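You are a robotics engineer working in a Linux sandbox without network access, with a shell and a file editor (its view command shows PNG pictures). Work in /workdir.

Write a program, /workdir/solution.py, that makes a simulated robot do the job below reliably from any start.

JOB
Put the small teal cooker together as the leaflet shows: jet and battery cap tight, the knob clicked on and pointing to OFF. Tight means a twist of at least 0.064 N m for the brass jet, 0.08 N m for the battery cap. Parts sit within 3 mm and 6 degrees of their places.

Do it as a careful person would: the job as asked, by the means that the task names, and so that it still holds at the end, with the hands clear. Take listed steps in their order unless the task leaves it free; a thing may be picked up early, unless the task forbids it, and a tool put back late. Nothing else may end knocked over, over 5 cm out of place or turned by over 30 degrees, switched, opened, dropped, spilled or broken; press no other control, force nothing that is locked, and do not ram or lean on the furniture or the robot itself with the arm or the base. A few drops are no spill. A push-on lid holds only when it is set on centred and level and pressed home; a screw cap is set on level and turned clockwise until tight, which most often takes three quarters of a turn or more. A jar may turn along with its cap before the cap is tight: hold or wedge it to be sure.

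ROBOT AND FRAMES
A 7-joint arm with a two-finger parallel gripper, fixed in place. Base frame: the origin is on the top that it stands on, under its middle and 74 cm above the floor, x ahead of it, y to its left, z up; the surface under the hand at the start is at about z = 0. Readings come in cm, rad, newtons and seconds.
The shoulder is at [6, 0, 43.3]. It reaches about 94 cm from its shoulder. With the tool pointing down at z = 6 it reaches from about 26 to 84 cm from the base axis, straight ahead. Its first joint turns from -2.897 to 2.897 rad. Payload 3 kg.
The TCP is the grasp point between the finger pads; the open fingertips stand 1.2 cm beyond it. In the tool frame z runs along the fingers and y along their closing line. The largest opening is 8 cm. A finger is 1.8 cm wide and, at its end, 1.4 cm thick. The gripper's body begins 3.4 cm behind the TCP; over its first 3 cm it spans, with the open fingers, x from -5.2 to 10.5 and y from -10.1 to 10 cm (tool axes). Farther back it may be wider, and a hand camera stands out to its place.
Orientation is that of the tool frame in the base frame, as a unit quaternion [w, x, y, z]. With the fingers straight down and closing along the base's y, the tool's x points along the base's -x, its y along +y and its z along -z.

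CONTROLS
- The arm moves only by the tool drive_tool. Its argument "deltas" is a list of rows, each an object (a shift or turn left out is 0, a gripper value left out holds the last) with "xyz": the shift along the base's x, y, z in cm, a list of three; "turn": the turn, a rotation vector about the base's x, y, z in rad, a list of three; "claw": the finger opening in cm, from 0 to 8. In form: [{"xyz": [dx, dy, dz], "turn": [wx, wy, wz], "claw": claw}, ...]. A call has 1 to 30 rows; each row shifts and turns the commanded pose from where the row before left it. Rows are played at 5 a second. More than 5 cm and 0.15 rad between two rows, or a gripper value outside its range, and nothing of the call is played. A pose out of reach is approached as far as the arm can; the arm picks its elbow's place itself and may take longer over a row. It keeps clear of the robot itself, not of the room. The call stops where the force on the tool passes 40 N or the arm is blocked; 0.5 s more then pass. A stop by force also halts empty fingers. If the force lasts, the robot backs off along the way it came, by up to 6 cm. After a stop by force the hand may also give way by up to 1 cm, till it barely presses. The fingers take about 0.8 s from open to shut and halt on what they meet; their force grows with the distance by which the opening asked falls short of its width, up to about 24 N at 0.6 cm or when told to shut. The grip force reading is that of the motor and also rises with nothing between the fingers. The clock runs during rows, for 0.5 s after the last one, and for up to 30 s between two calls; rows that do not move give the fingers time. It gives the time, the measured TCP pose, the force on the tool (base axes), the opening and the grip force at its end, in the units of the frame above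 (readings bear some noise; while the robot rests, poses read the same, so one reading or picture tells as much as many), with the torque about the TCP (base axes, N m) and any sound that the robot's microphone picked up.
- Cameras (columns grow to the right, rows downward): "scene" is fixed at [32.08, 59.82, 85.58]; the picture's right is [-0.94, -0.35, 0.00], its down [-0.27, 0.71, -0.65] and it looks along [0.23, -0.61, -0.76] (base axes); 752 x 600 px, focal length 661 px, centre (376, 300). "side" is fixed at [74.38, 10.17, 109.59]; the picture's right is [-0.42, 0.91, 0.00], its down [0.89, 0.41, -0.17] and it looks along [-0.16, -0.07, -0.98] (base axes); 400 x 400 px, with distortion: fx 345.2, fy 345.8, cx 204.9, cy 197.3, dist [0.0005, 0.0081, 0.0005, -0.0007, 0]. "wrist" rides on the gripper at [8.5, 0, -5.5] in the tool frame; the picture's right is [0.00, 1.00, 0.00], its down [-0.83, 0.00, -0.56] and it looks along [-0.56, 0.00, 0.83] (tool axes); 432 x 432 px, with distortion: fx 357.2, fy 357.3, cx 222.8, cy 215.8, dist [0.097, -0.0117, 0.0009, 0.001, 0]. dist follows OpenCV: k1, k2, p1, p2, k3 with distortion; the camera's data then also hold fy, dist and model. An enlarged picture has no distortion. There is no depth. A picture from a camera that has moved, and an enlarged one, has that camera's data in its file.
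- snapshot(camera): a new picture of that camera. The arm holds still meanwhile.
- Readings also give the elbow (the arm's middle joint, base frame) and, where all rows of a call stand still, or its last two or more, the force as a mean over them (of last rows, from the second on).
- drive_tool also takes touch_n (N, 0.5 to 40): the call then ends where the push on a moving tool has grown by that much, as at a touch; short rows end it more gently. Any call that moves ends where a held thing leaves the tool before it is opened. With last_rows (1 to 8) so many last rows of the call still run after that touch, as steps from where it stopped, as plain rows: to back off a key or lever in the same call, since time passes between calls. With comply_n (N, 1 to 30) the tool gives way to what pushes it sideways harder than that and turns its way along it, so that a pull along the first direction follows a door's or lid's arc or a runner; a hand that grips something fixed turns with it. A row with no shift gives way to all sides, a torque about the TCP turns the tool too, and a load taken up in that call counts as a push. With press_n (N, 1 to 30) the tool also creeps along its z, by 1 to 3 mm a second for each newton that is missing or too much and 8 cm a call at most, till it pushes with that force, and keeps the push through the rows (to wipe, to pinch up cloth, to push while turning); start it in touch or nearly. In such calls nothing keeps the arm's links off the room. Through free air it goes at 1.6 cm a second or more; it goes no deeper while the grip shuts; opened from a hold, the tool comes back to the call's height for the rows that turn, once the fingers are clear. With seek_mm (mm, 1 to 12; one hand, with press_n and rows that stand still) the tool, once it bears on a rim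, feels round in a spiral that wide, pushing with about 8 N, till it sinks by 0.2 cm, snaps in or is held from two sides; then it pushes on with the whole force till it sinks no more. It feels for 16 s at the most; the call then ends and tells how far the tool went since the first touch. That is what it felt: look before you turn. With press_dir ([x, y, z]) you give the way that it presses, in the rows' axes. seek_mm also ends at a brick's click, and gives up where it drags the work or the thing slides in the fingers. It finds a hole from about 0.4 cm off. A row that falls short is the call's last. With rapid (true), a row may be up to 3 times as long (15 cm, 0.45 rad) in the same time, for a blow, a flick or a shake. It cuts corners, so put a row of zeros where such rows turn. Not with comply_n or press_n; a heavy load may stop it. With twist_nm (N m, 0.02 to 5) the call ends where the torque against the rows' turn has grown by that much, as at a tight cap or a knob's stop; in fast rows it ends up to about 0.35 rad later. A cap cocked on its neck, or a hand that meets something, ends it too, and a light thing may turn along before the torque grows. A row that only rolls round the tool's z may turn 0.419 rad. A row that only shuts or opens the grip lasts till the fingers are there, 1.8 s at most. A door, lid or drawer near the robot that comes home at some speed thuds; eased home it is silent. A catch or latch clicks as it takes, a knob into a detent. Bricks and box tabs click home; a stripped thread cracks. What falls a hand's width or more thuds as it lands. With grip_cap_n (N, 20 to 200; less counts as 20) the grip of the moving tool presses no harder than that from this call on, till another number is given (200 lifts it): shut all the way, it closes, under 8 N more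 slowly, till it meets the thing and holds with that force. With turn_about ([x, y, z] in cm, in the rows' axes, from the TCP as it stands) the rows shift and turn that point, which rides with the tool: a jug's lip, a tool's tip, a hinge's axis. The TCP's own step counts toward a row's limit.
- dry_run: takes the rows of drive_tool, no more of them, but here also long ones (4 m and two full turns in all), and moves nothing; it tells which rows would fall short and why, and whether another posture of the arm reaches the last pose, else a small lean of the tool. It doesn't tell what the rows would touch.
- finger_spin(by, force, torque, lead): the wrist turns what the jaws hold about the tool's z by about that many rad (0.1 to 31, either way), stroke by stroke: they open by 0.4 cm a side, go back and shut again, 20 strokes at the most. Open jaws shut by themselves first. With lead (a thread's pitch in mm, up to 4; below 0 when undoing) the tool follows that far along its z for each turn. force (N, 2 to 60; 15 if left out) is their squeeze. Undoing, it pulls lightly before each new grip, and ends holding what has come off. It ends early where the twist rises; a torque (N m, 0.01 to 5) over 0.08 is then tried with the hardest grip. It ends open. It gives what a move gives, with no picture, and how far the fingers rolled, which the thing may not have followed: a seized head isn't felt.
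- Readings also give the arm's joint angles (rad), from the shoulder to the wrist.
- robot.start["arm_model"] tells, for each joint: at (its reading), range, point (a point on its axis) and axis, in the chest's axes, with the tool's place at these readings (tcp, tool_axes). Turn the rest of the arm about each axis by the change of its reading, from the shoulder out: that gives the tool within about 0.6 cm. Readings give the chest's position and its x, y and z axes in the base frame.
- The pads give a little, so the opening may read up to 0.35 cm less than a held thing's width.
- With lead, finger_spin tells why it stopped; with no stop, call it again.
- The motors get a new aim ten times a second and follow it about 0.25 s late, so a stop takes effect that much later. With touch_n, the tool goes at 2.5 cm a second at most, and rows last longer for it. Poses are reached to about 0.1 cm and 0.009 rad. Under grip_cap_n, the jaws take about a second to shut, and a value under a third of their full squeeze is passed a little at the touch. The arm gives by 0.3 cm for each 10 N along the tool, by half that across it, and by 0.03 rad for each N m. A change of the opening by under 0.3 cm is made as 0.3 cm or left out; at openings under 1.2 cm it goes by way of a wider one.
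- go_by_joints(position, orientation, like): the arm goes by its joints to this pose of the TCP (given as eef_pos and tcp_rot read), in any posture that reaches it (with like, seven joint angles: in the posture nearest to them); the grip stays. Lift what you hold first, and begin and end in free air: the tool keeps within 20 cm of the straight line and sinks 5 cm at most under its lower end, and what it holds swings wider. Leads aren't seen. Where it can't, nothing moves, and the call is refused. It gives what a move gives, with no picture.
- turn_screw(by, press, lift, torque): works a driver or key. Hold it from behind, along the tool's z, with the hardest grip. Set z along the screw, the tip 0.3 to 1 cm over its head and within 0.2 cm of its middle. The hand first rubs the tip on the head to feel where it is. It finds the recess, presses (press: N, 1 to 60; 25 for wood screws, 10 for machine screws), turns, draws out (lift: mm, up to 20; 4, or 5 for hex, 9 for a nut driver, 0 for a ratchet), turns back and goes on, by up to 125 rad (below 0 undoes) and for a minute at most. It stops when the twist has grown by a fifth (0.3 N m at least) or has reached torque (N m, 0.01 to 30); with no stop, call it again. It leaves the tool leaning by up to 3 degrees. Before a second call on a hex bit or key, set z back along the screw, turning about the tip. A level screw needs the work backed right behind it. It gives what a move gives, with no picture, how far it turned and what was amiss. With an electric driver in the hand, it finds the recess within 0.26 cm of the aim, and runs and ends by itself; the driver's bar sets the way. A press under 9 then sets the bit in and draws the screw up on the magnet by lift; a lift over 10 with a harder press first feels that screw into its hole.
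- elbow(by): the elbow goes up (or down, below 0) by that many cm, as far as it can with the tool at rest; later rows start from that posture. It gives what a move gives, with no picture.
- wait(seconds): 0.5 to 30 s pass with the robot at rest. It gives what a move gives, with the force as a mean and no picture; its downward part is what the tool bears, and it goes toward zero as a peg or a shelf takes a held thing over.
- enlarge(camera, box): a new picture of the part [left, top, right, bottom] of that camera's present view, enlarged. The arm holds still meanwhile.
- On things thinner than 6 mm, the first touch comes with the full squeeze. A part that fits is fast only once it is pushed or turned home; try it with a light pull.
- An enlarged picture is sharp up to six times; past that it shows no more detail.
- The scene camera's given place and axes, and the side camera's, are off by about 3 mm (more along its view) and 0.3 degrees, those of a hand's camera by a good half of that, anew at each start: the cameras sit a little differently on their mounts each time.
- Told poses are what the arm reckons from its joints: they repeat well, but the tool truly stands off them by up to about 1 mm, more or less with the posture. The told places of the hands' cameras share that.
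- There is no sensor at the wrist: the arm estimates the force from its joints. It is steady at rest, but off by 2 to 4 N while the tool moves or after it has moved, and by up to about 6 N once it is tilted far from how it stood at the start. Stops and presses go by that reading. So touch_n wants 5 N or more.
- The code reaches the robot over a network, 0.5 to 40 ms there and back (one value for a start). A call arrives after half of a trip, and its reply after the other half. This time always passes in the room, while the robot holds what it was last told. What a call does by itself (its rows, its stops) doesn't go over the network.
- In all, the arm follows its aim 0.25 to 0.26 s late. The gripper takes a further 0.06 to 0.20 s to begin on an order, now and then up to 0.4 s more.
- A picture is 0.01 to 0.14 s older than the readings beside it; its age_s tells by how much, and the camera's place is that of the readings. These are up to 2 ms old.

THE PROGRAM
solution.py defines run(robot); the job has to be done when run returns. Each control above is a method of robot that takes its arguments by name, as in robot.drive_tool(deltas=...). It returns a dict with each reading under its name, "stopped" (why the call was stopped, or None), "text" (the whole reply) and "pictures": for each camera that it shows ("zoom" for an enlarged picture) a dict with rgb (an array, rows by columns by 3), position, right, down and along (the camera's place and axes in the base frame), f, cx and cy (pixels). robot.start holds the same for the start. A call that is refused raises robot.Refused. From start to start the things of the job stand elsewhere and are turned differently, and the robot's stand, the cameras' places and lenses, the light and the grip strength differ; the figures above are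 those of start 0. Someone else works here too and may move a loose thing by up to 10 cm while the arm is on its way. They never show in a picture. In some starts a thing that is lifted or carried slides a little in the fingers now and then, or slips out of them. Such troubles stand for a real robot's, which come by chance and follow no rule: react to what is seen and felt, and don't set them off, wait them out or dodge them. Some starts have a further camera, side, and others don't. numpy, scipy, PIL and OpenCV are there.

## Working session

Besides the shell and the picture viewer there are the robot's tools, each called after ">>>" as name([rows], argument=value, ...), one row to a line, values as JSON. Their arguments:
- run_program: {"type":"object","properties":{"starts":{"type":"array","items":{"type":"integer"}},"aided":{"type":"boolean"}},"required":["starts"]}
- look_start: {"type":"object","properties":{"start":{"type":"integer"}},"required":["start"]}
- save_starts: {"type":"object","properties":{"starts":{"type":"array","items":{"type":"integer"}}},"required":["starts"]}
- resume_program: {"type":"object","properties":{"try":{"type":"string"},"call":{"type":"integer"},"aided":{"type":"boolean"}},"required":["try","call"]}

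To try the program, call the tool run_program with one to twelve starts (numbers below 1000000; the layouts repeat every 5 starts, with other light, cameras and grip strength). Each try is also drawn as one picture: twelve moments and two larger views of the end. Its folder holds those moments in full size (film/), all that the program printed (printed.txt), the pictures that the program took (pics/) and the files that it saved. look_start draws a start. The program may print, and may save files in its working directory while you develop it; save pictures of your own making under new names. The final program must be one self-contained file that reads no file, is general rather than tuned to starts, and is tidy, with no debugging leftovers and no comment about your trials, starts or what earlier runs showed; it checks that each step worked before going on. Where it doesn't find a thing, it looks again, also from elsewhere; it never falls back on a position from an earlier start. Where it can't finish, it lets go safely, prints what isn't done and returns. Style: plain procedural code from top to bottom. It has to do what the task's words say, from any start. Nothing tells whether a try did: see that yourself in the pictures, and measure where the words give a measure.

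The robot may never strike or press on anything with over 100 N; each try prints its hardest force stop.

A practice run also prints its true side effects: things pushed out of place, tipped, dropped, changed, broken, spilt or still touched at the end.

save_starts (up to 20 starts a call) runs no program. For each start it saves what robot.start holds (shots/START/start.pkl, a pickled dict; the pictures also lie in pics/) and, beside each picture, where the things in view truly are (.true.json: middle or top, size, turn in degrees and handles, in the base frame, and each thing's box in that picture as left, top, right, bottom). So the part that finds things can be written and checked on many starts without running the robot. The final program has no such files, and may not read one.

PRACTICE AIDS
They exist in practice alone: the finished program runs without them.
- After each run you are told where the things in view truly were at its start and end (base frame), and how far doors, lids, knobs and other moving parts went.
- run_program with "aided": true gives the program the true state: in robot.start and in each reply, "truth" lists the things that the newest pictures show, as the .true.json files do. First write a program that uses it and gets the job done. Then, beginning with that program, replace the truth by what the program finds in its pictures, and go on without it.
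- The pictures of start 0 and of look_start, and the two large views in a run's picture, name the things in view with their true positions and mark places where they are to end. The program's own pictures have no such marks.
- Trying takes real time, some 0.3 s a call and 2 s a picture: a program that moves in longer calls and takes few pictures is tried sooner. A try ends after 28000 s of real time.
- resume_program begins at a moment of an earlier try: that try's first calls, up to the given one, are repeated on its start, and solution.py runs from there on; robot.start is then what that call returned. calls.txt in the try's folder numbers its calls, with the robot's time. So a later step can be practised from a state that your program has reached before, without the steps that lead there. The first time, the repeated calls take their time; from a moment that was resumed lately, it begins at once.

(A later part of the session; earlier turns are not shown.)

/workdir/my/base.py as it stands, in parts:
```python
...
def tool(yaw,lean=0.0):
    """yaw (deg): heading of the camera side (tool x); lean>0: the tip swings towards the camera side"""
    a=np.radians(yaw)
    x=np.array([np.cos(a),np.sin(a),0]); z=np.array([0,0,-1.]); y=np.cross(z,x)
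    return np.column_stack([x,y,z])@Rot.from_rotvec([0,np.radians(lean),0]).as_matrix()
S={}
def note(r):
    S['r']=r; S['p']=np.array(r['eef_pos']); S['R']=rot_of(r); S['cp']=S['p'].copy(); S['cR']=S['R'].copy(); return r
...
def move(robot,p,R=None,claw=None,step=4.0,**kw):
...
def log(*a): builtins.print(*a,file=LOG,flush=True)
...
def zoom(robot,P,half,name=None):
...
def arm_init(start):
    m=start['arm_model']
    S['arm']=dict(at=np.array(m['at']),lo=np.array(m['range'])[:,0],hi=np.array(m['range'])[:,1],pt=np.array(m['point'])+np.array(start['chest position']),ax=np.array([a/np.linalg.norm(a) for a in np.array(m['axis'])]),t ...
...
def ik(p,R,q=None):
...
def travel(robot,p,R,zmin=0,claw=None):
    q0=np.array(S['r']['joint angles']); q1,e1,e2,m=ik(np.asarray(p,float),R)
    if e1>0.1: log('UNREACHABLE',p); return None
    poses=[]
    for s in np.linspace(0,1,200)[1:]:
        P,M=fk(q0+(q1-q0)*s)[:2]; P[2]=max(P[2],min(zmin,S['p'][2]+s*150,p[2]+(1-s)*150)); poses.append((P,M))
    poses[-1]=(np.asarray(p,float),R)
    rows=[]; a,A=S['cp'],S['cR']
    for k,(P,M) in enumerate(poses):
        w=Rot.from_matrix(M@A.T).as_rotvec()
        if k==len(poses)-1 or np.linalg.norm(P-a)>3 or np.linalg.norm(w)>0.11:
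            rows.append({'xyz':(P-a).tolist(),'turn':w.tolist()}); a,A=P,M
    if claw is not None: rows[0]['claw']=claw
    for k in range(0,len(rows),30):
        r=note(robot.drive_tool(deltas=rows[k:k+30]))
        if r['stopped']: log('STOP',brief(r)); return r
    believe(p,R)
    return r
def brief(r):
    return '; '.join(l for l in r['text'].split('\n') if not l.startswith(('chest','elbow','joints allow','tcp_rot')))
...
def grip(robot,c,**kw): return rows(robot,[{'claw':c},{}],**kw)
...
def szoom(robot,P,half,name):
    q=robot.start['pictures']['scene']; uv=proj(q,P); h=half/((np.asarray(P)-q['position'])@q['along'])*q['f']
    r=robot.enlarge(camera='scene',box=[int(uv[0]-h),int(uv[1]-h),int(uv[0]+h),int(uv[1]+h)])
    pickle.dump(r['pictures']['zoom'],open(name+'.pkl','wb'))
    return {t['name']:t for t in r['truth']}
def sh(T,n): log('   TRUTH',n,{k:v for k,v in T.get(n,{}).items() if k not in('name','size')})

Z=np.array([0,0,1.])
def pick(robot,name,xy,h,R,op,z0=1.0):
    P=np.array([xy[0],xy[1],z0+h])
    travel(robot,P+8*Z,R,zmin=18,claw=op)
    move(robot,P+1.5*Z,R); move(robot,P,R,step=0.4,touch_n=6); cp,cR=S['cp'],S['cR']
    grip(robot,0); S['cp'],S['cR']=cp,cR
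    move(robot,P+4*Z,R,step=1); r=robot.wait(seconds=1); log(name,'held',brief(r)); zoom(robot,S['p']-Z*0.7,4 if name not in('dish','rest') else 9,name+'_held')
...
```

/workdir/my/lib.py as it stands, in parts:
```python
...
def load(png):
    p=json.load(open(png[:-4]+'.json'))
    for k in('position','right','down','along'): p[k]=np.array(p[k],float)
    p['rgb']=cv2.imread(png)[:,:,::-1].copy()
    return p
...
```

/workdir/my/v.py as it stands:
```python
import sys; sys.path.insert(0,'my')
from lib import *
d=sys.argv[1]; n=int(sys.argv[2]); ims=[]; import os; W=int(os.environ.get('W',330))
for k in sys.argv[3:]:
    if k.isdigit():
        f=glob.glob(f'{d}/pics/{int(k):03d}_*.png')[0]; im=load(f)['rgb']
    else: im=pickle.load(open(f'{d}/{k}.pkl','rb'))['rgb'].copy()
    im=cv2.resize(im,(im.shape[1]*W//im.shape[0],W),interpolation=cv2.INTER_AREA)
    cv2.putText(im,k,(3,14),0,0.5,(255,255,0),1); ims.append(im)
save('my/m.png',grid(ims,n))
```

```bash
cd /workdir; d=$(ls -d runs/* | tail -1); cat $d/log.txt | cut -c1-400; W=450 python3 my/v.py $d 3 s0 s3 s6
```

```text
s0 [48.56 -9.64 12.85] 178.7 [('mixing tube', [48.6, -9.7, 6.1], 139.0, 0), ('copper air collar', [48.7, -9.7, 5.1], 138.0, 0), ('brass jet', [48.6, -9.7, 5.9], 135.0, 0)]
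UNREACHABLE [27.65  5.42 24.95]
s1 [48.56 -9.64 12.85] 178.7 [('mixing tube', [48.6, -9.7, 6.1], 139.0, 0), ('copper air collar', [48.7, -9.7, 5.1], 138.0, 0), ('brass jet', [48.6, -9.7, 5.9], 135.0, 0)]
UNREACHABLE [27.65  5.42 18.95]
s2 [48.56 -9.64 12.85] 178.7 [('mixing tube', [48.6, -9.7, 6.1], 139.0, 0), ('copper air collar', [48.7, -9.7, 5.1], 138.0, 0), ('brass jet', [48.6, -9.7, 5.9], 135.0, 0)]
UNREACHABLE [27.65  5.42 14.95]
s3 [48.56 -9.64 12.85] 178.7 [('mixing tube', [48.6, -9.7, 6.1], 139.0, 0), ('copper air collar', [48.7, -9.7, 5.1], 138.0, 0), ('brass jet', [48.6, -9.7, 5.9], 135.0, 0)]
s4 [27.69  5.39 10.99] 181.3 [('mixing tube', [48.6, -9.7, 6.1], 139.0, 0), ('copper air collar', [48.7, -9.7, 5.1], 138.0, 0), ('brass jet', [48.6, -9.7, 5.9], 135.0, 0)]
s5 [27.72  5.48  8.03] 182.1 [('mixing tube', [48.6, -9.7, 6.1], 139.0, 0), ('copper air collar', [48.7, -9.7, 5.1], 138.0, 0), ('brass jet', [48.6, -9.7, 5.9], 135.0, 0)]
s6 [27.69  5.36  5.92] 182.9 [('mixing tube', [48.6, -9.7, 6.1], 139.0, 0), ('copper air collar', [48.7, -9.7, 5.1], 138.0, 0), ('brass jet', [48.6, -9.7, 5.9], 135.0, 0)]
```

View /workdir/my/m.png

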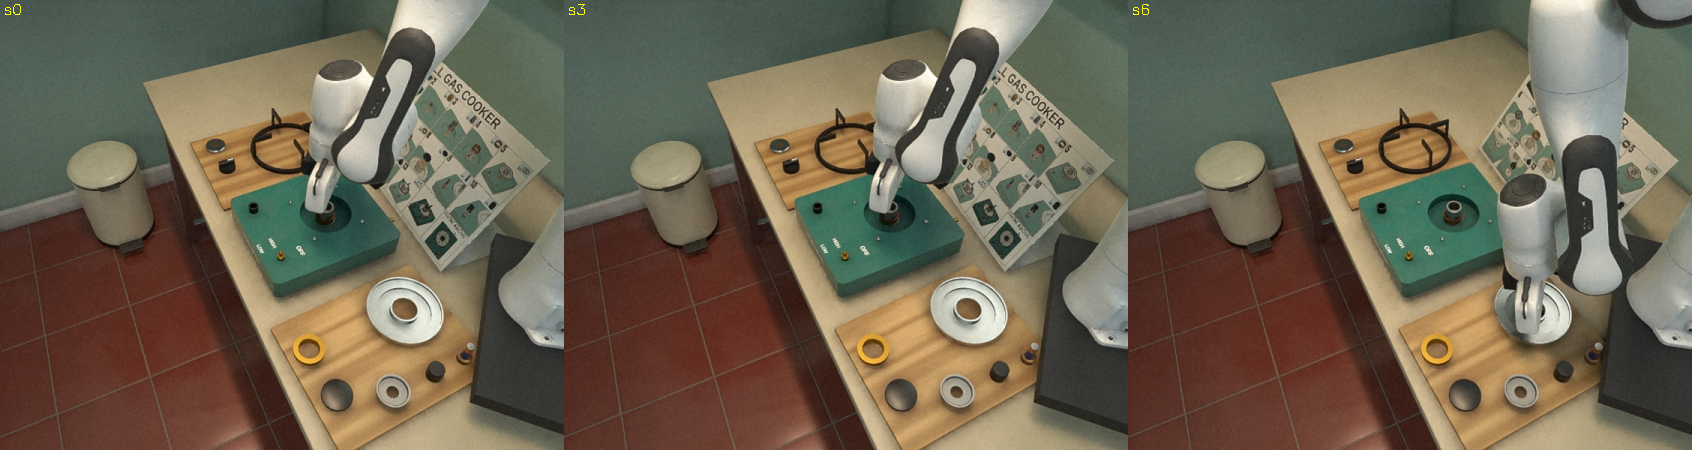

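```bash
cd /workdir; cat > my/e1.py <<'E'
import json
def run(robot):
    note(robot.start); 
    s0=pickle.load(open('/workdir/shots/0/start.pkl','rb')); arm_init(s0)
    robot.start=s0
    T0={t['name']:t for t in json.load(open('/workdir/shots/0/pics/000_scene.true.json'))['things']}
    def rep(tag):
        r=robot.snapshot(camera='wrist'); pickle.dump(r['pictures']['wrist'],open(tag+'.pkl','wb'))
        r=robot.snapshot(camera='scene')
        log(tag,S['p'],S['r']['time_s'],[(t['name'],t['centre'],t['yaw'],t['tilt']) for t in r['truth'] if t['name'] in T0 and np.linalg.norm(np.array(t['centre'])-T0[t['name']]['centre'])>0.15])
    rep('s0')
    R=tool(185,15); P=np.array([27.65,5.42,2.95])
    move(robot,P+1.5*Z,R); rep('s1')
    move(robot,P,R,step=0.4,touch_n=6); rep('s2')
    grip(robot,0); rep('s3')
E
cat my/base.py my/e1.py > solution.py
```

```text
(no output)
```

>>> resume_program(try="runs/009_start0", call=60, aided=true)

```text
start 0: the program ran to its end; ended at 187 s after 11 calls; force stops 0; side effects: sv dish is still touched; picture: runs/011_start0/film.png
truly, at the start (base frame, cm): small teal cooker middle [49.9, -8.3, 4.2], turned 136.0 degrees; mixing tube middle [39.9, 11.6, 3.1], turned 138.0 degrees; copper air collar middle [33.7, 16.9, 1.7], turned 138.0 degrees; spill dish middle [27.7, 5.4, 1.8], turned 138.0 degrees; burner cup middle [26.2, 22.3, 2.1], turned 138.0 degrees; brass flame ring middle [42.1, 19.8, 1.9], turned 138.0 degrees; black burner disc middle [35.0, 25.9, 1.7], turned 138.0 degrees; black pot rest middle [65.6, -31.6, 4.3], turned 135.0 degrees; spark battery middle [15.4, 11.0, 3.5], turned 138.0 degrees; chrome dial ring middle [83.0, -25.7, 1.5], turned 135.0 degrees; brass jet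 middle [71.0, -13.7, 1.9], turned 135.0 degrees; battery cap middle [20.0, 16.0, 2.4], turned 138.0 degrees; pointer knob middle [76.9, -19.6, 2.3], turned 135.0 degrees; cooker leaflet middle [29.3, -29.4, 13.3], turned 132.0 degrees
truly, at the end (base frame, cm): small teal cooker middle [49.9, -8.3, 4.2], turned 136.0 degrees; mixing tube middle [48.6, -9.7, 6.1], turned 139.0 degrees; copper air collar middle [48.7, -9.7, 5.1], turned 138.0 degrees; spill dish middle [26.7, 12.5, 1.8], turned -166.0 degrees; burner cup middle [25.3, 23.5, 2.1], turned 117.0 degrees; brass flame ring middle [42.1, 19.8, 1.9], turned 138.0 degrees; black burner disc middle [35.0, 25.9, 1.7], turned 138.0 degrees; black pot rest middle [65.6, -31.6, 4.3], turned 135.0 degrees; spark battery middle [15.4, 11.0, 3.5], turned 138.0 degrees; chrome dial ring middle [83.0, -25.7, 1.5], turned 135.0 degrees; battery cap middle [2.7, 16.1, 1.4], turned -59.0 degrees; pointer knob middle [76.9, -19.6, 2.3], turned 135.0 degrees; cooker parts board middle [30.0, 14.0, 1.1], turned 138.0 degrees; cooker leaflet middle [29.3, -29.4, 13.3], turned 132.0 degrees
```

```bash
cd /workdir; d=$(ls -d runs/* | tail -1); cat $d/log.txt | cut -c1-400; W=400 python3 my/v.py $d 4 s0 s1 s2 s3
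```

```text
s0 [27.61  5.43 10.93] 183.1 [('mixing tube', [48.6, -9.7, 6.1], 139.0, 0), ('copper air collar', [48.7, -9.7, 5.1], 138.0, 0)]
s1 [27.66  5.47  4.41] 184.2 [('mixing tube', [48.6, -9.7, 6.1], 139.0, 0), ('copper air collar', [48.7, -9.7, 5.1], 138.0, 0), ('spill dish', [32.1, 9.3, 1.8], 138.0, 0)]
STOP time_s: 185.7; eef_pos: [27.68, 5.48, 3.37]; contact_force: [1.1, 0.3, 0.7]; ft_torque: [-0.02, 0.16, 0.01]; opening: 6.6; grip_force: 0.3; joint angles: [-1.857, -0.787, 2.564, 2.719, 1.655, 0.567, -1.009]; stopped in row 4: the force on the tool changed by as much as was asked; the commanded pose now lies on the row's line, as far along as the tool got
s2 [27.68  5.48  3.37] 185.7 [('mixing tube', [48.6, -9.7, 6.1], 139.0, 0), ('copper air collar', [48.7, -9.7, 5.1], 138.0, 0), ('spill dish', [33.0, 10.1, 1.8], 138.0, 0)]
    {} time_s: 187.3; eef_pos: [27.69, 5.5, 3.42]; contact_force: [1.2, -1.2, 1.8]; mean force: [1.26, -0.57, 1.27]; ft_torque: [0.09, 0.13, -0.07]; opening: 0.23; grip_force: 24.1; joint angles: [-1.855, -0.785, 2.564, 2.719, 1.656, 0.565, -1.011]
s3 [27.69  5.5   3.42] 187.3 [('mixing tube', [48.6, -9.7, 6.1], 139.0, 0), ('copper air collar', [48.7, -9.7, 5.1], 138.0, 0), ('spill dish', [26.7, 12.5, 1.8], -166.0, 1), ('burner cup', [25.3, 23.5, 2.1], 117.0, 0), ('battery cap', [2.7, 16.1, 1.4], -59.0, 0)]
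```

View /workdir/my/m.png

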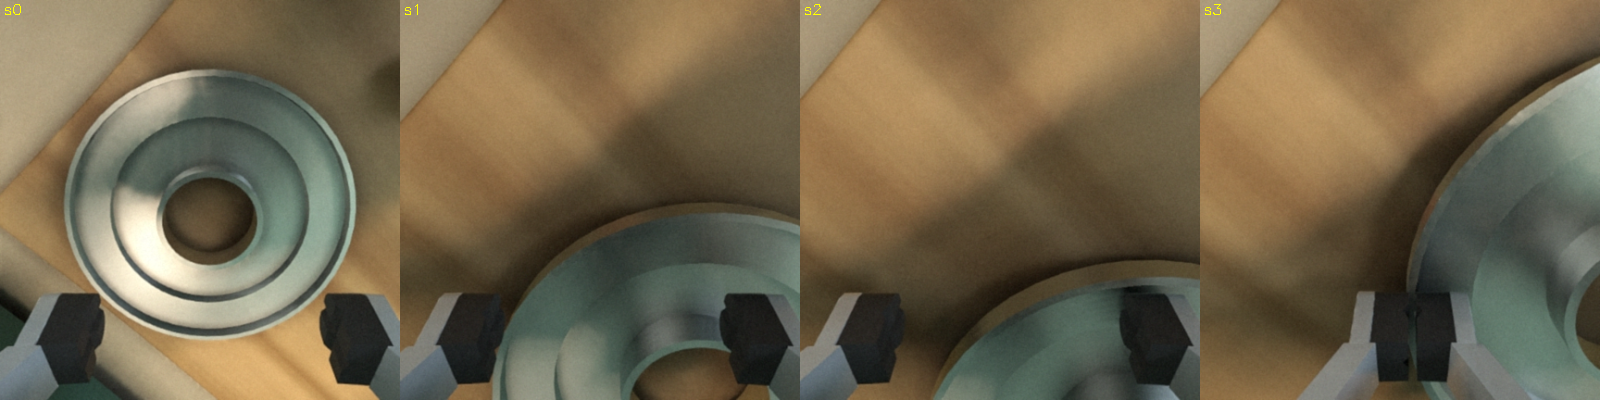

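```bash
cd /workdir
python3 - <<'E'
s=open('my/base.py').read()
s=s.replace("q0=np.array(S['r']['joint angles']); q1","q0=ik(S['cp'],S['cR'])[0]; q1")
s=s[:s.index('def pick(')]
s+='''
def where(robot,full):
    for cam in('wrist','scene'):
        for t in robot.snapshot(camera=cam)['truth']:
            if t['name']==full: return np.array(t['centre'][:2])
def pick(robot,name,full,xy,h,R,op,z0=1.0):
    for k in range(3):
        P=np.array([xy[0],xy[1],z0+h])
        travel(robot,P+6*Z,R,zmin=14,claw=op)
        move(robot,P+1.5*Z,R); move(robot,P,R,step=0.4,touch_n=6); cp,cR=S['cp'],S['cR']
        w=where(robot,full)
        if np.linalg.norm(w-xy)<0.3: break
        log('moved',w); move(robot,P+6*Z,R); xy=where(robot,full)
    grip(robot,0); S['cp'],S['cR']=cp,cR
    move(robot,P+4*Z,R,step=1); r=robot.wait(seconds=1); log(name,'held',brief(r)); zoom(robot,S['p']-Z*0.7,4 if name not in('dish','rest') else 9,name+'_held')
def place(robot,name,full,xy,seat,h,R,op,clear=4,**kw):
    P=np.array([xy[0],xy[1],seat+h])
    travel(robot,P+(clear+3)*Z,R,zmin=14); move(robot,P+clear*Z,R); zoom(robot,S['p']-Z*2.5,5,name+'_over')
    r=move(robot,P-0.5*Z,R,step=0.15,touch_n=6); log(name,'seat',S['p'][2]-h)
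    grip(robot,op); move(robot,S['p']+7*Z,R); sh(szoom(robot,P,6,name+'_done'),full)
def resume(robot,n=0):
    note(robot.start); s0=pickle.load(open('/workdir/shots/%d/start.pkl'%n,'rb')); arm_init(s0); robot.start=s0
'''
open('my/base.py','w').write(s)
E
cat > my/show.sh <<'E'
d=$(ls -d runs/* | tail -1); echo $d; sed -e 's/ft_torque: \[[^]]*\];//; s/the commanded pose now.*//; s/the force on the tool changed by as much as was asked/TOUCH/; s/mean force: \[[^]]*\];//' $d/log.txt | if [ -z "$J" ]; then sed 's/joint angles: \[[^]]*\]//'; else cat; fi | cut -c1-${C:-330}; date
if [ -n "$1" ]; then python3 my/v.py $d "$@"; fi
E
cat > my/e1.py <<'E'
def run(robot):
    resume(robot)
    B=[48.62,-9.63]
    R=tool(185,25); pick(robot,'dish','spill dish',[27.65,5.42],1.95,R,6.6); place(robot,'dish','spill dish',B,5.52,1.95,R,6.4,clear=3.5)
    R=tool(200); pick(robot,'cup','burner cup',[26.18,22.31],2.0,R,7.6); place(robot,'cup','burner cup',B,7.15,2.0,R,7,clear=2)
    R=tool(180); pick(robot,'ring','brass flame ring',[42.11,19.85],1.95,R,7.6); place(robot,'ring','brass flame ring',B,8.65,1.95,R,7,clear=2)
    pick(robot,'disc','black burner disc',[34.97,25.93],1.85,R,7.6); place(robot,'disc','black burner disc',B,9.75,1.85,R,7,clear=2)
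    # battery
    R=tool(180,50); P=np.array([15.37,10.97,5.0])
    travel(robot,P+[8,0,6],R,claw=3.0); log(brief(S['r'])); zoom(robot,P,4,'bat0')
    move(robot,P+[4,0,1],R); zoom(robot,P,4,'bat1'); log(brief(S['r']))
    move(robot,P,R,step=0.5,touch_n=6); zoom(robot,P,4,'bat2'); log(brief(S['r'])); szoom(robot,P,10,'bat2s')
    grip(robot,0)
    move(robot,P+[0,0,1.6],R,step=0.2,touch_n=8); zoom(robot,P,4,'bat3'); log(brief(S['r'])); sh(szoom(robot,P,10,'bat3s'),'spark battery')
    move(robot,P+[3,0,2],R,step=0.5,touch_n=8); log(brief(S['r']))
    move(robot,P+[8,0,8],R); zoom(robot,S['p'],4,'bat4'); log(brief(S['r']))
E
cat my/base.py my/e1.py > solution.py
```

```text
(no output)
```

>>> resume_program(try="runs/009_start0", call=59, aided=true)

```text
start 0: the program ran to its end; ended at 277 s after 80 calls; force stops 0; side effects: sv cell is still touched; picture: runs/012_start0/film.png
truly, at the start (base frame, cm): small teal cooker middle [49.9, -8.3, 4.2], turned 136.0 degrees; mixing tube middle [39.9, 11.6, 3.1], turned 138.0 degrees; copper air collar middle [33.7, 16.9, 1.7], turned 138.0 degrees; spill dish middle [27.7, 5.4, 1.8], turned 138.0 degrees; burner cup middle [26.2, 22.3, 2.1], turned 138.0 degrees; brass flame ring middle [42.1, 19.8, 1.9], turned 138.0 degrees; black burner disc middle [35.0, 25.9, 1.7], turned 138.0 degrees; black pot rest middle [65.6, -31.6, 4.3], turned 135.0 degrees; spark battery middle [15.4, 11.0, 3.5], turned 138.0 degrees; chrome dial ring middle [83.0, -25.7, 1.5], turned 135.0 degrees; brass jet middle [71.0, -13.7, 1.9], turned 135.0 degrees; battery cap middle [20.0, 16.0, 2.4], turned 138.0 degrees; pointer knob middle [76.9, -19.6, 2.3], turned 135.0 degrees; cooker leaflet middle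 [29.3, -29.4, 13.3], turned 132.0 degrees
truly, at the end (base frame, cm): small teal cooker middle [49.9, -8.3, 4.2], turned 136.0 degrees; mixing tube middle [48.5, -9.7, 6.1], turned 139.0 degrees; copper air collar middle [48.6, -9.7, 5.1], turned 139.0 degrees; spill dish middle [48.6, -9.6, 6.3], turned 139.0 degrees; burner cup middle [48.6, -9.7, 8.3], turned 138.0 degrees; brass flame ring middle [48.6, -9.6, 9.6], turned 138.0 degrees; black burner disc middle [48.7, -9.7, 10.5], turned 138.0 degrees; black pot rest middle [65.6, -31.6, 4.3], turned 135.0 degrees; spark battery middle [23.4, 11.0, 11.6], turned 138.0 degrees; chrome dial ring middle [83.0, -25.7, 1.5], turned 135.0 degrees; battery cap middle [20.0, 16.0, 2.4], turned 138.0 degrees; pointer knob middle [76.9, -19.6, 2.3], turned 135.0 degrees; cooker parts board middle [30.0, 14.0, 1.1], turned 138.0 degrees; cooker leaflet middle [29.3, -29.4, 13.3], turned 132.0 degrees
```

```bash
cd /workdir; J=1 bash my/show.sh 4 dish_held dish_over disc_held disc_done bat0 bat1 bat2 bat2s bat3 bat3s bat4
```

```text
runs/012_start0
STOP time_s: 183.7; eef_pos: [27.75, 5.48, 3.42]; contact_force: [1.5, 1.6, 0.8];  opening: 6.6; grip_force: 0.1; joint angles: [0.04, 0.588, 0.096, 2.798, -0.155, 0.199, 0.202]; stopped in row 4: TOUCH; 
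moved [33.  10.2]
    {} time_s: 189.9; eef_pos: [32.98, 10.18, 2.97]; contact_force: [0.9, -0.7, 0.3];   opening: 5.45; grip_force: 24.2; joint angles: [0.073, 0.625, 0.171, 2.628, -0.119, 0.328, 0.269]
dish held time_s: 192.8; eef_pos: [32.98, 10.21, 6.93]; contact_force: [2.9, -0.4, -1.0];   opening: 5.45; grip_force: 24.1; joint angles: [0.031, 0.48, 0.225, 2.69, -0.084, 0.414, 0.251]
STOP time_s: 202.0; eef_pos: [48.61, -9.58, 7.47]; contact_force: [1.3, 1.5, 0.6];  opening: 5.45; grip_force: 24.0; joint angles: [-0.251, 0.621, 0.054, 2.224, -0.232, 0.733, -0.084]; stopped in row 26: TOUCH; 
dish seat 5.52
    {} time_s: 203.1; eef_pos: [48.6, -9.58, 7.47]; contact_force: [1.4, 1.4, 0.7];   opening: 6.44; grip_force: 0.0; joint angles: [-0.251, 0.621, 0.054, 2.224, -0.232, 0.733, -0.084]
   TRUTH spill dish {'centre': [48.6, -9.6, 6.3], 'yaw': 139.0, 'tilt': 0, 'foot_top_z': [5.5, 7.1]}
    {} time_s: 211.5; eef_pos: [26.23, 22.32, 3.03]; contact_force: [0.6, -0.2, 0.5];   opening: 5.75; grip_force: 23.0; joint angles: [1.007, 0.7, -0.25, 2.775, -0.471, -0.353, 0.909]
cup held time_s: 214.4; eef_pos: [26.19, 22.24, 7.02]; contact_force: [1.2, 0.1, 0.0];   opening: 5.75; grip_force: 23.7; joint angles: [0.972, 0.522, -0.244, 2.854, -0.503, -0.25, 0.899]
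STOP time_s: 222.3; eef_pos: [48.56, -9.64, 9.25]; contact_force: [0.6, -0.2, 0.0];  opening: 5.75; grip_force: 23.8; joint angles: [-0.45, 0.508, 0.134, 2.512, -0.454, 0.14, -0.227]; stopped in row 15: TOUCH; 
cup seat 7.25
    {} time_s: 223.4; eef_pos: [48.56, -9.64, 9.24]; contact_force: [0.7, -0.3, -0.3];   opening: 7.04; grip_force: 0.0; joint angles: [-0.45, 0.508, 0.134, 2.512, -0.454, 0.14, -0.227]
   TRUTH burner cup {'centre': [48.5, -9.7, 8.3], 'yaw': 138.0, 'tilt': 0, 'foot_top_z': [7.2, 9.3]}
    {} time_s: 231.3; eef_pos: [42.14, 19.87, 3.0]; contact_force: [1.7, 0.6, 1.9];   opening: 5.77; grip_force: 23.4; joint angles: [0.445, 0.691, -0.028, 2.492, -0.417, -0.042, 0.843]
ring held time_s: 234.1; eef_pos: [42.11, 19.85, 6.99]; contact_force: [-0.2, 1.4, -1.3];   opening: 5.77; grip_force: 23.6; joint angles: [0.389, 0.553, 0.026, 2.559, -0.41, 0.037, 0.824]
STOP time_s: 241.4; eef_pos: [48.67, -9.58, 10.67]; contact_force: [2.1, 0.8, -0.2];  opening: 5.77; grip_force: 23.7; joint angles: [-0.407, 0.457, 0.117, 2.536, -0.34, 0.155, 0.035]; stopped in row 15: TOUCH; 
ring seat 8.72
    {} time_s: 242.6; eef_pos: [48.67, -9.58, 10.67]; contact_force: [2.1, 0.7, -0.1];   opening: 6.97; grip_force: 0.0; joint angles: [-0.407, 0.457, 0.117, 2.536, -0.34, 0.155, 0.035]
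   TRUTH brass flame ring {'centre': [48.6, -9.6, 9.6], 'yaw': 138.0, 'tilt': 0, 'foot_top_z': [8.7, 10.4]}
    {} time_s: 250.7; eef_pos: [34.96, 25.91, 2.84]; contact_force: [2.1, -0.1, 1.0];   opening: 5.47; grip_force: 24.3; joint angles: [0.717, 0.688, -0.077, 2.557, -0.436, -0.115, 1.096]
disc held time_s: 253.7; eef_pos: [34.97, 25.89, 6.9]; contact_force: [1.5, 0.3, -1.5];   opening: 5.47; grip_force: 23.6; joint angles: [0.627, 0.541, -0.009, 2.616, -0.508, -0.016, 1.129]
STOP time_s: 261.6; eef_pos: [48.66, -9.64, 11.67]; contact_force: [1.8, -0.3, 0.7];  opening: 5.47; grip_force: 23.7; joint angles: [-0.464, 0.429, 0.168, 2.541, -0.37, 0.192, 0.054]; stopped in row 15: TOUCH; 
disc seat 9.82
    {} time_s: 262.8; eef_pos: [48.66, -9.64, 11.66]; contact_force: [1.9, -0.2, 0.8];   opening: 6.97; grip_force: 0.1; joint angles: [-0.464, 0.429, 0.168, 2.541, -0.37, 0.192, 0.054]
   TRUTH black burner disc {'centre': [48.7, -9.7, 10.5], 'yaw': 138.0, 'tilt': 0, 'foot_top_z': [9.8, 11.3]}
time_s: 266.8; eef_pos: [23.33, 11.02, 11.03]; contact_force: [2.5, 0.5, 1.8];  opening: 2.99; grip_force: 0.1; joint angles: [-0.297, 0.476, 0.534, 2.719, -0.016, 0.852, 0.307]
time_s: 267.8; eef_pos: [19.34, 10.99, 5.97]; contact_force: [1.5, -0.3, 1.1];  opening: 2.99; grip_force: 0.0; joint angles: [-0.204, 0.661, 0.421, 2.744, -0.099, 0.644, 0.356]
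time_s: 270.1; eef_pos: [15.38, 10.99, 5.02]; contact_force: [1.8, -0.5, 0.5];  opening: 2.99; grip_force: 0.1; joint angles: [-0.164, 0.71, 0.393, 2.819, -0.112, 0.513, 0.379]
    {} time_s: 271.6; eef_pos: [15.39, 11.0, 5.01]; contact_force: [2.3, 0.1, 0.7];   opening: 1.33; grip_force: 23.9; joint angles: [-0.162, 0.712, 0.393, 2.812, -0.11, 0.525, 0.379]
OFF (array([ 0.06,  0.03, -0.48]), array([ 0.004, -0.004, -0.002]))
time_s: 273.7; eef_pos: [15.43, 11.0, 6.12]; contact_force: [1.4, -0.6, 0.9];  opening: 1.33; grip_force: 24.3; joint angles: [-0.187, 0.667, 0.422, 2.84, -0.096, 0.538, 0.374]
   TRUTH spark battery {'centre': [15.5, 11.0, 4.6], 'yaw': 138.0, 'tilt': 0, 'foot_top_z': [2.1, 7.1]}
time_s: 275.7; eef_pos: [18.38, 11.0, 7.04]; contact_force: [2.3, 0.5, 0.2];  opening: 1.33; grip_force: 24.3; joint angles: [-0.216, 0.621, 0.447, 2.784, -0.077, 0.648, 0.354]
time_s: 276.6; eef_pos: [23.35, 11.0, 13.05]; contact_force: [1.7, 0.4, 0.6];  opening: 1.33; grip_force: 24.0; joint angles: [-0.321, 0.396, 0.579, 2.738, 0.031, 0.909, 0.286]
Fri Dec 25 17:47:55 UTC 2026
```

View /workdir/my/m.png

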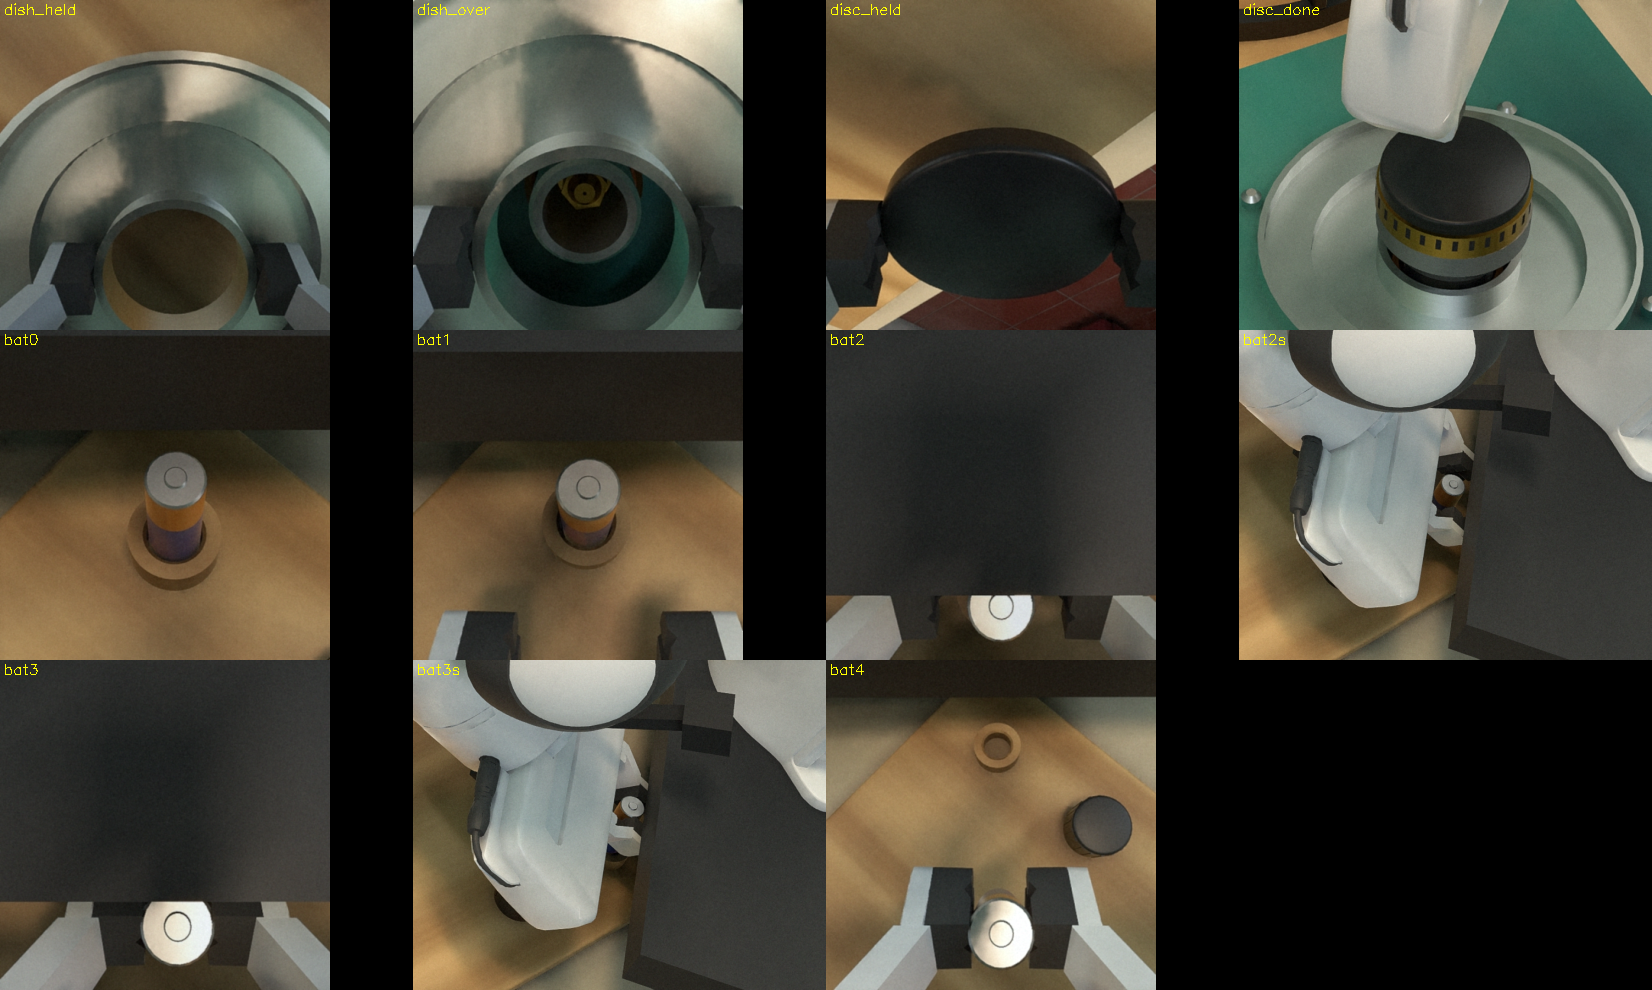

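```bash
cd /workdir
cat > my/e1.py <<'E'
def run(robot):
    resume(robot)
    BT=[63.25,-4.61]; ST=[53.24,5.15]; B=[48.62,-9.63]
    move(robot,[30,11,18],tool(180,50))
    R=tool(90,50)
    travel(robot,[45,0,22],tool(180,30)); travel(robot,[BT[0],BT[1],18],tool(20,50),zmin=20); log(brief(S['r']))
    R=tool(20,50)
    place(robot,'bat','spark battery',BT,4.0,4.0,R,2.6,clear=4.5)
    # cap
    R=tool(190,28); pick(robot,'cap','battery cap',[20,16],2.3,R,5)
    place(robot,'cap0','battery cap',[40,14],1.0,2.3,R,5,clear=2)
    R=tool(180); xy=where(robot,'battery cap'); pick(robot,'cap2','battery cap',xy,2.3,R,5)
    P=np.array([*BT,0]); travel(robot,P+15*Z,R,zmin=15); move(robot,P+12*Z,R); zoom(robot,P+9*Z,4,'cap_over')
    move(robot,P+8*Z,R,step=0.15,touch_n=6); log('cap seat',S['p'][2]-2.3); zoom(robot,P+8*Z,4,'cap_on')
    for k in range(3):
        r=note(robot.finger_spin(by=20,force=15,torque=0.13,lead=2.0)); log(brief(r))
        sh(szoom(robot,P+8*Z,5,'h%d'%k),'battery cap')
        if r['stopped']: break
    move(robot,S['p']+8*Z)
    # hand shape
    sc=robot.start['pictures']['scene']
    for k,yaw in enumerate((170,80)):
        travel(robot,[55,12,20],tool(yaw),claw=8); szoom(robot,[55,12,30],19,'hand%d'%k); pickle.dump((S['p'],S['R']),open('hp%d.pkl'%k,'wb'))
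    # dial
    R=tool(-18,28); pick(robot,'dial','chrome dial ring',[83.05,-25.66],1.6,R,7.2); log(brief(S['r']))
    move(robot,[78,-22,16],R)
    place(robot,'dial','chrome dial ring',ST,6.2,1.6,R,6.6,clear=3); log(brief(S['r']))
E
cat my/base.py my/e1.py > solution.py
```

```text
(no output)
```

>>> resume_program(try="runs/012_start0", call=139, aided=true)

```text
start 0: the program ran to its end; ended at 364 s after 66 calls; force stops 0; side effects: none; picture: runs/013_start0/film.png
truly, at the start (base frame, cm): small teal cooker middle [49.9, -8.3, 4.2], turned 136.0 degrees; mixing tube middle [39.9, 11.6, 3.1], turned 138.0 degrees; copper air collar middle [33.7, 16.9, 1.7], turned 138.0 degrees; spill dish middle [27.7, 5.4, 1.8], turned 138.0 degrees; burner cup middle [26.2, 22.3, 2.1], turned 138.0 degrees; brass flame ring middle [42.1, 19.8, 1.9], turned 138.0 degrees; black burner disc middle [35.0, 25.9, 1.7], turned 138.0 degrees; black pot rest middle [65.6, -31.6, 4.3], turned 135.0 degrees; spark battery middle [15.4, 11.0, 3.5], turned 138.0 degrees; chrome dial ring middle [83.0, -25.7, 1.5], turned 135.0 degrees; brass jet middle [71.0, -13.7, 1.9], turned 135.0 degrees; battery cap middle [20.0, 16.0, 2.4], turned 138.0 degrees; pointer knob middle [76.9, -19.6, 2.3], turned 135.0 degrees; cooker leaflet middle [29.3, -29.4, 13.3], turned 132.0 degrees
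truly, at the end (base frame, cm): small teal cooker middle [57.4, -13.6, 4.2], turned 122.0 degrees; mixing tube middle [55.9, -14.6, 6.1], turned 124.0 degrees; copper air collar middle [56.0, -14.6, 5.1], turned 124.0 degrees; spill dish middle [55.9, -14.7, 6.3], turned 105.0 degrees; burner cup middle [56.0, -14.7, 8.3], turned 123.0 degrees; brass flame ring middle [56.1, -14.6, 9.6], turned 123.0 degrees; black burner disc middle [56.1, -14.7, 10.5], turned 123.0 degrees; black pot rest middle [66.6, -36.6, 4.3], turned 122.0 degrees; spark battery middle [71.3, -13.2, 6.5], turned -35.0 degrees; chrome dial ring middle [84.9, -34.6, 1.5], turned 123.0 degrees; battery cap middle [20.0, 16.0, 2.4], turned 138.0 degrees; pointer knob middle [80.2, -27.3, 2.3], turned 122.0 degrees; cooker parts board middle [30.0, 14.0, 1.1], turned 138.0 degrees; cooker leaflet middle [29.3, -29.4, 13.3], turned 132.0 degrees
```

```bash
cd /workdir; tail -2 runs/012_start0/calls.txt; J=1 bash my/show.sh 4 bat_over bat_done cap_held cap_over cap_on h0 dial_held dial_over dial_done hand0 hand1
```

```text
138 276.6 s drive_tool
139 276.7 s enlarge
runs/013_start0
UNREACHABLE [63.25, -4.61, 18]
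time_s: 279.8; eef_pos: [44.99, -0.07, 22.04]; contact_force: [1.5, 0.5, 0.7];  opening: 1.33; grip_force: 24.1; joint angles: [-0.485, 0.23, 0.478, 2.379, -0.112, 1.089, 0.087]
UNREACHABLE [63.25 -4.61 15.5 ]
OFF (array([-0.05, -0.1 , -0.13]), array([-0.004, -0.001,  0.006]))
STOP time_s: 289.4; eef_pos: [63.25, -4.64, 9.31]; contact_force: [0.8, 1.1, 2.1];  opening: 1.33; grip_force: 23.8; joint angles: [-0.648, 0.791, 0.49, 2.051, 2.527, 0.384, -0.099]; stopped in row 23: TOUCH; 
bat seat 5.3100000000000005
    {} time_s: 290.6; eef_pos: [63.25, -4.64, 9.3]; contact_force: [0.6, 1.4, 1.6];   opening: 2.65; grip_force: 0.0; joint angles: [-0.648, 0.791, 0.49, 2.051, 2.527, 0.384, -0.099]
   TRUTH spark battery {'centre': [63.2, -4.7, 6.5], 'yaw': -21.0, 'tilt': 0, 'foot_top_z': [4.0, 9.0]}
OFF (array([21.08, -3.08,  3.95]), array([ 0.519, -0.317,  1.416]))
OFF (array([21.04, -3.07,  8.35]), array([ 0.519, -0.317,  1.416]))
OFF (array([20.92, -3.35,  9.79]), array([ 0.527, -0.313,  1.405]))
    {} time_s: 300.4; eef_pos: [40.93, 12.64, 13.08]; contact_force: [3.5, 0.6, -0.6];   opening: 0.0; grip_force: 18.5; joint angles: [0.0, 0.609, 0.363, 2.162, 2.876, -0.471, 2.051]
OFF (array([20.85, -3.39,  5.67]), array([ 0.527, -0.313,  1.405]))
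cap held time_s: 302.6; eef_pos: [40.84, 12.61, 12.97]; contact_force: [3.0, 0.9, -1.1];   opening: 0.0; grip_force: 18.9; joint angles: [0.0, 0.609, 0.363, 2.164, 2.876, -0.468, 2.051]
OFF (array([ 0.86, -1.44,  4.72]), array([ 0.525, -0.315,  1.397]))
OFF (array([ 0.92, -1.55,  7.75]), array([ 0.532, -0.306,  1.392]))
STOP time_s: 319.4; eef_pos: [43.6, 5.41, 6.38]; contact_force: [1.9, 1.0, -0.6];  opening: 0.0; grip_force: 18.4; joint angles: [-0.309, 0.911, 0.412, 1.934, 2.876, -0.571, 2.056]; stopped in row 8: TOUCH; 
cap0 seat 4.08
    {} time_s: 320.9; eef_pos: [43.24, 5.62, 6.85]; contact_force: [-12.4, 6.6, 16.2];   opening: 4.65; grip_force: 0.1; joint angles: [-0.309, 0.89, 0.415, 1.958, 2.88, -0.56, 2.059]
OFF (array([ 0.,  0., -7.]), array([ 0.62 , -0.305,  1.039]))
   TRUTH battery cap {'centre': [20.0, 16.0, 2.4], 'yaw': 138.0, 'tilt': 0, 'foot_top_z': [1.0, 3.8]}
UNREACHABLE [20.  16.   9.3]
OFF (array([ 23.23, -10.38,   2.05]), array([0.287, 0.05 , 1.308]))
STOP time_s: 323.6; eef_pos: [43.18, 5.74, 6.97]; contact_force: [1.2, 4.0, 3.5];  opening: 4.99; grip_force: 0.0; joint angles: [-0.312, 0.88, 0.422, 1.976, 2.873, -0.543, 2.065]; stopped in row 3: TOUCH; 
    {} time_s: 325.0; eef_pos: [43.16, 5.63, 6.82]; contact_force: [1.6, -0.7, 1.2];   opening: 0.0; grip_force: 12.7; joint angles: [-0.316, 0.887, 0.422, 1.969, 2.875, -0.548, 2.065]
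OFF (array([ 23.17, -10.37,  -0.47]), array([0.287, 0.041, 1.305]))
cap2 held time_s: 327.3; eef_pos: [43.16, 5.63, 6.82]; contact_force: [1.6, -0.6, 1.1];   opening: 0.0; grip_force: 12.4; joint angles: [-0.316, 0.887, 0.422, 1.969, 2.875, -0.548, 2.065]
OFF (array([-19.93,   9.98,  -7.21]), array([0.293, 0.037, 1.304]))
OFF (array([-19.59,   9.71,  -4.23]), array([0.293, 0.037, 1.296]))
STOP time_s: 332.2; eef_pos: [44.71, 3.84, 7.69]; contact_force: [0.6, 1.0, 0.6];  opening: 0.0; grip_force: 13.2; joint angles: [-0.389, 0.888, 0.447, 1.939, 2.878, -0.572, 2.059]; stopped in row 14: TOUCH; 
cap seat 5.390000000000001
time_s: 334.2; eef_pos: [44.67, 3.81, 7.68]; contact_force: [1.0, 0.0, 0.9];   opening: 0.0; grip_force: 12.9; joint angles: [-0.398, 0.887, 0.452, 1.944, 2.876, -0.565, 2.059]; fingers rolled: 0.0; strokes: 0; stopped: the jaws are shut, and hold nothing
   TRUTH battery cap {'centre': [20.0, 16.0, 2.4], 'yaw': 138.0, 'tilt': 0, 'foot_top_z': [1.0, 3.8]}
OFF (array([-0.08, -0.1 , -7.04]), array([ 0.003, -0.008,  0.001]))
OFF (array([-10.39,  -8.32, -11.29]), array([ 0.298, -0.033,  1.419]))
OFF (array([-10.39,  -8.32, -11.3 ]), array([ 0.256, -0.319,  2.972]))
OFF (array([-38.14,  29.21,   0.95]), array([ 0.55 ,  0.535, -1.547]))
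OFF (array([-37.34,  28.46,   5.25]), array([ 0.54 ,  0.515, -1.508]))
STOP time_s: 345.8; eef_pos: [51.89, -2.28, 7.74]; contact_force: [2.7, 1.5, 1.5];  opening: 7.18; grip_force: 0.4; joint angles: [-0.29, 0.892, 0.283, 1.763, 2.864, -0.571, 1.7]; stopped in row 9: TOUCH; 
    {} time_s: 347.4; eef_pos: [51.35, -2.17, 7.73]; contact_force: [-12.6, 2.7, 1.7];   opening: 0.76; grip_force: 23.5; joint angles: [-0.29, 0.892, 0.286, 1.77, 2.864, -0.579, 1.696]
OFF (array([-28.63,  21.54,   1.1 ]), array([ 0.417,  0.349, -1.104]))
dial held time_s: 351.2; eef_pos: [54.42, -4.12, 7.7]; contact_force: [-9.4, 9.4, 5.8];   opening: 0.76; grip_force: 23.9; joint angles: [-0.25, 0.918, 0.229, 1.679, 2.859, -0.583, 1.573]
time_s: 349.7; eef_pos: [54.42, -4.12, 7.7]; contact_force: [-9.4, 9.3, 6.0];  opening: 0.76; grip_force: 23.8; joint angles: [-0.25, 0.918, 0.229, 1.677, 2.859, -0.585, 1.573]; out of reach, approached as far as the arm can: row 4 (row 4: joint 5, 6 at its end (1 is at the shoulder); short by 1.2 cm and 0.035 rad)
STOP time_s: 352.6; eef_pos: [58.11, -6.37, 8.69]; contact_force: [2.3, 3.2, -0.3];  opening: 0.0; grip_force: 13.7; joint angles: [-0.22, 0.925, 0.175, 1.593, 2.857, -0.569, 1.386]; out of reach, approached as far as the arm can: row 2 (row 2: joint 5, 6 at its end (1 is at the shoulder); short by 2.5 cm and 0.087 rad); stopped
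OFF (array([ 0.03, -0.14,  0.07]), array([ 0.   , -0.   , -0.002]))
dial seat 5.77
    {} time_s: 363.1; eef_pos: [53.22, 5.14, 7.37]; contact_force: [0.2, 0.3, -0.5];   opening: 6.58; grip_force: 0.0; joint angles: [0.997, 0.878, -0.614, 2.173, 2.604, 0.133, 1.496]
   TRUTH chrome dial ring {'centre': [84.9, -34.6, 1.5], 'yaw': 123.0, 'tilt': 0, 'foot_top_z': [1.0, 1.9]}
time_s: 364.0; eef_pos: [53.2, 5.1, 14.39]; contact_force: [0.7, 0.0, -0.1];  opening: 6.58; grip_force: 0.0; joint angles: [0.979, 0.651, -0.623, 2.248, 2.503, 0.009, 1.48]
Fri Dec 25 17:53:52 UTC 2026
```

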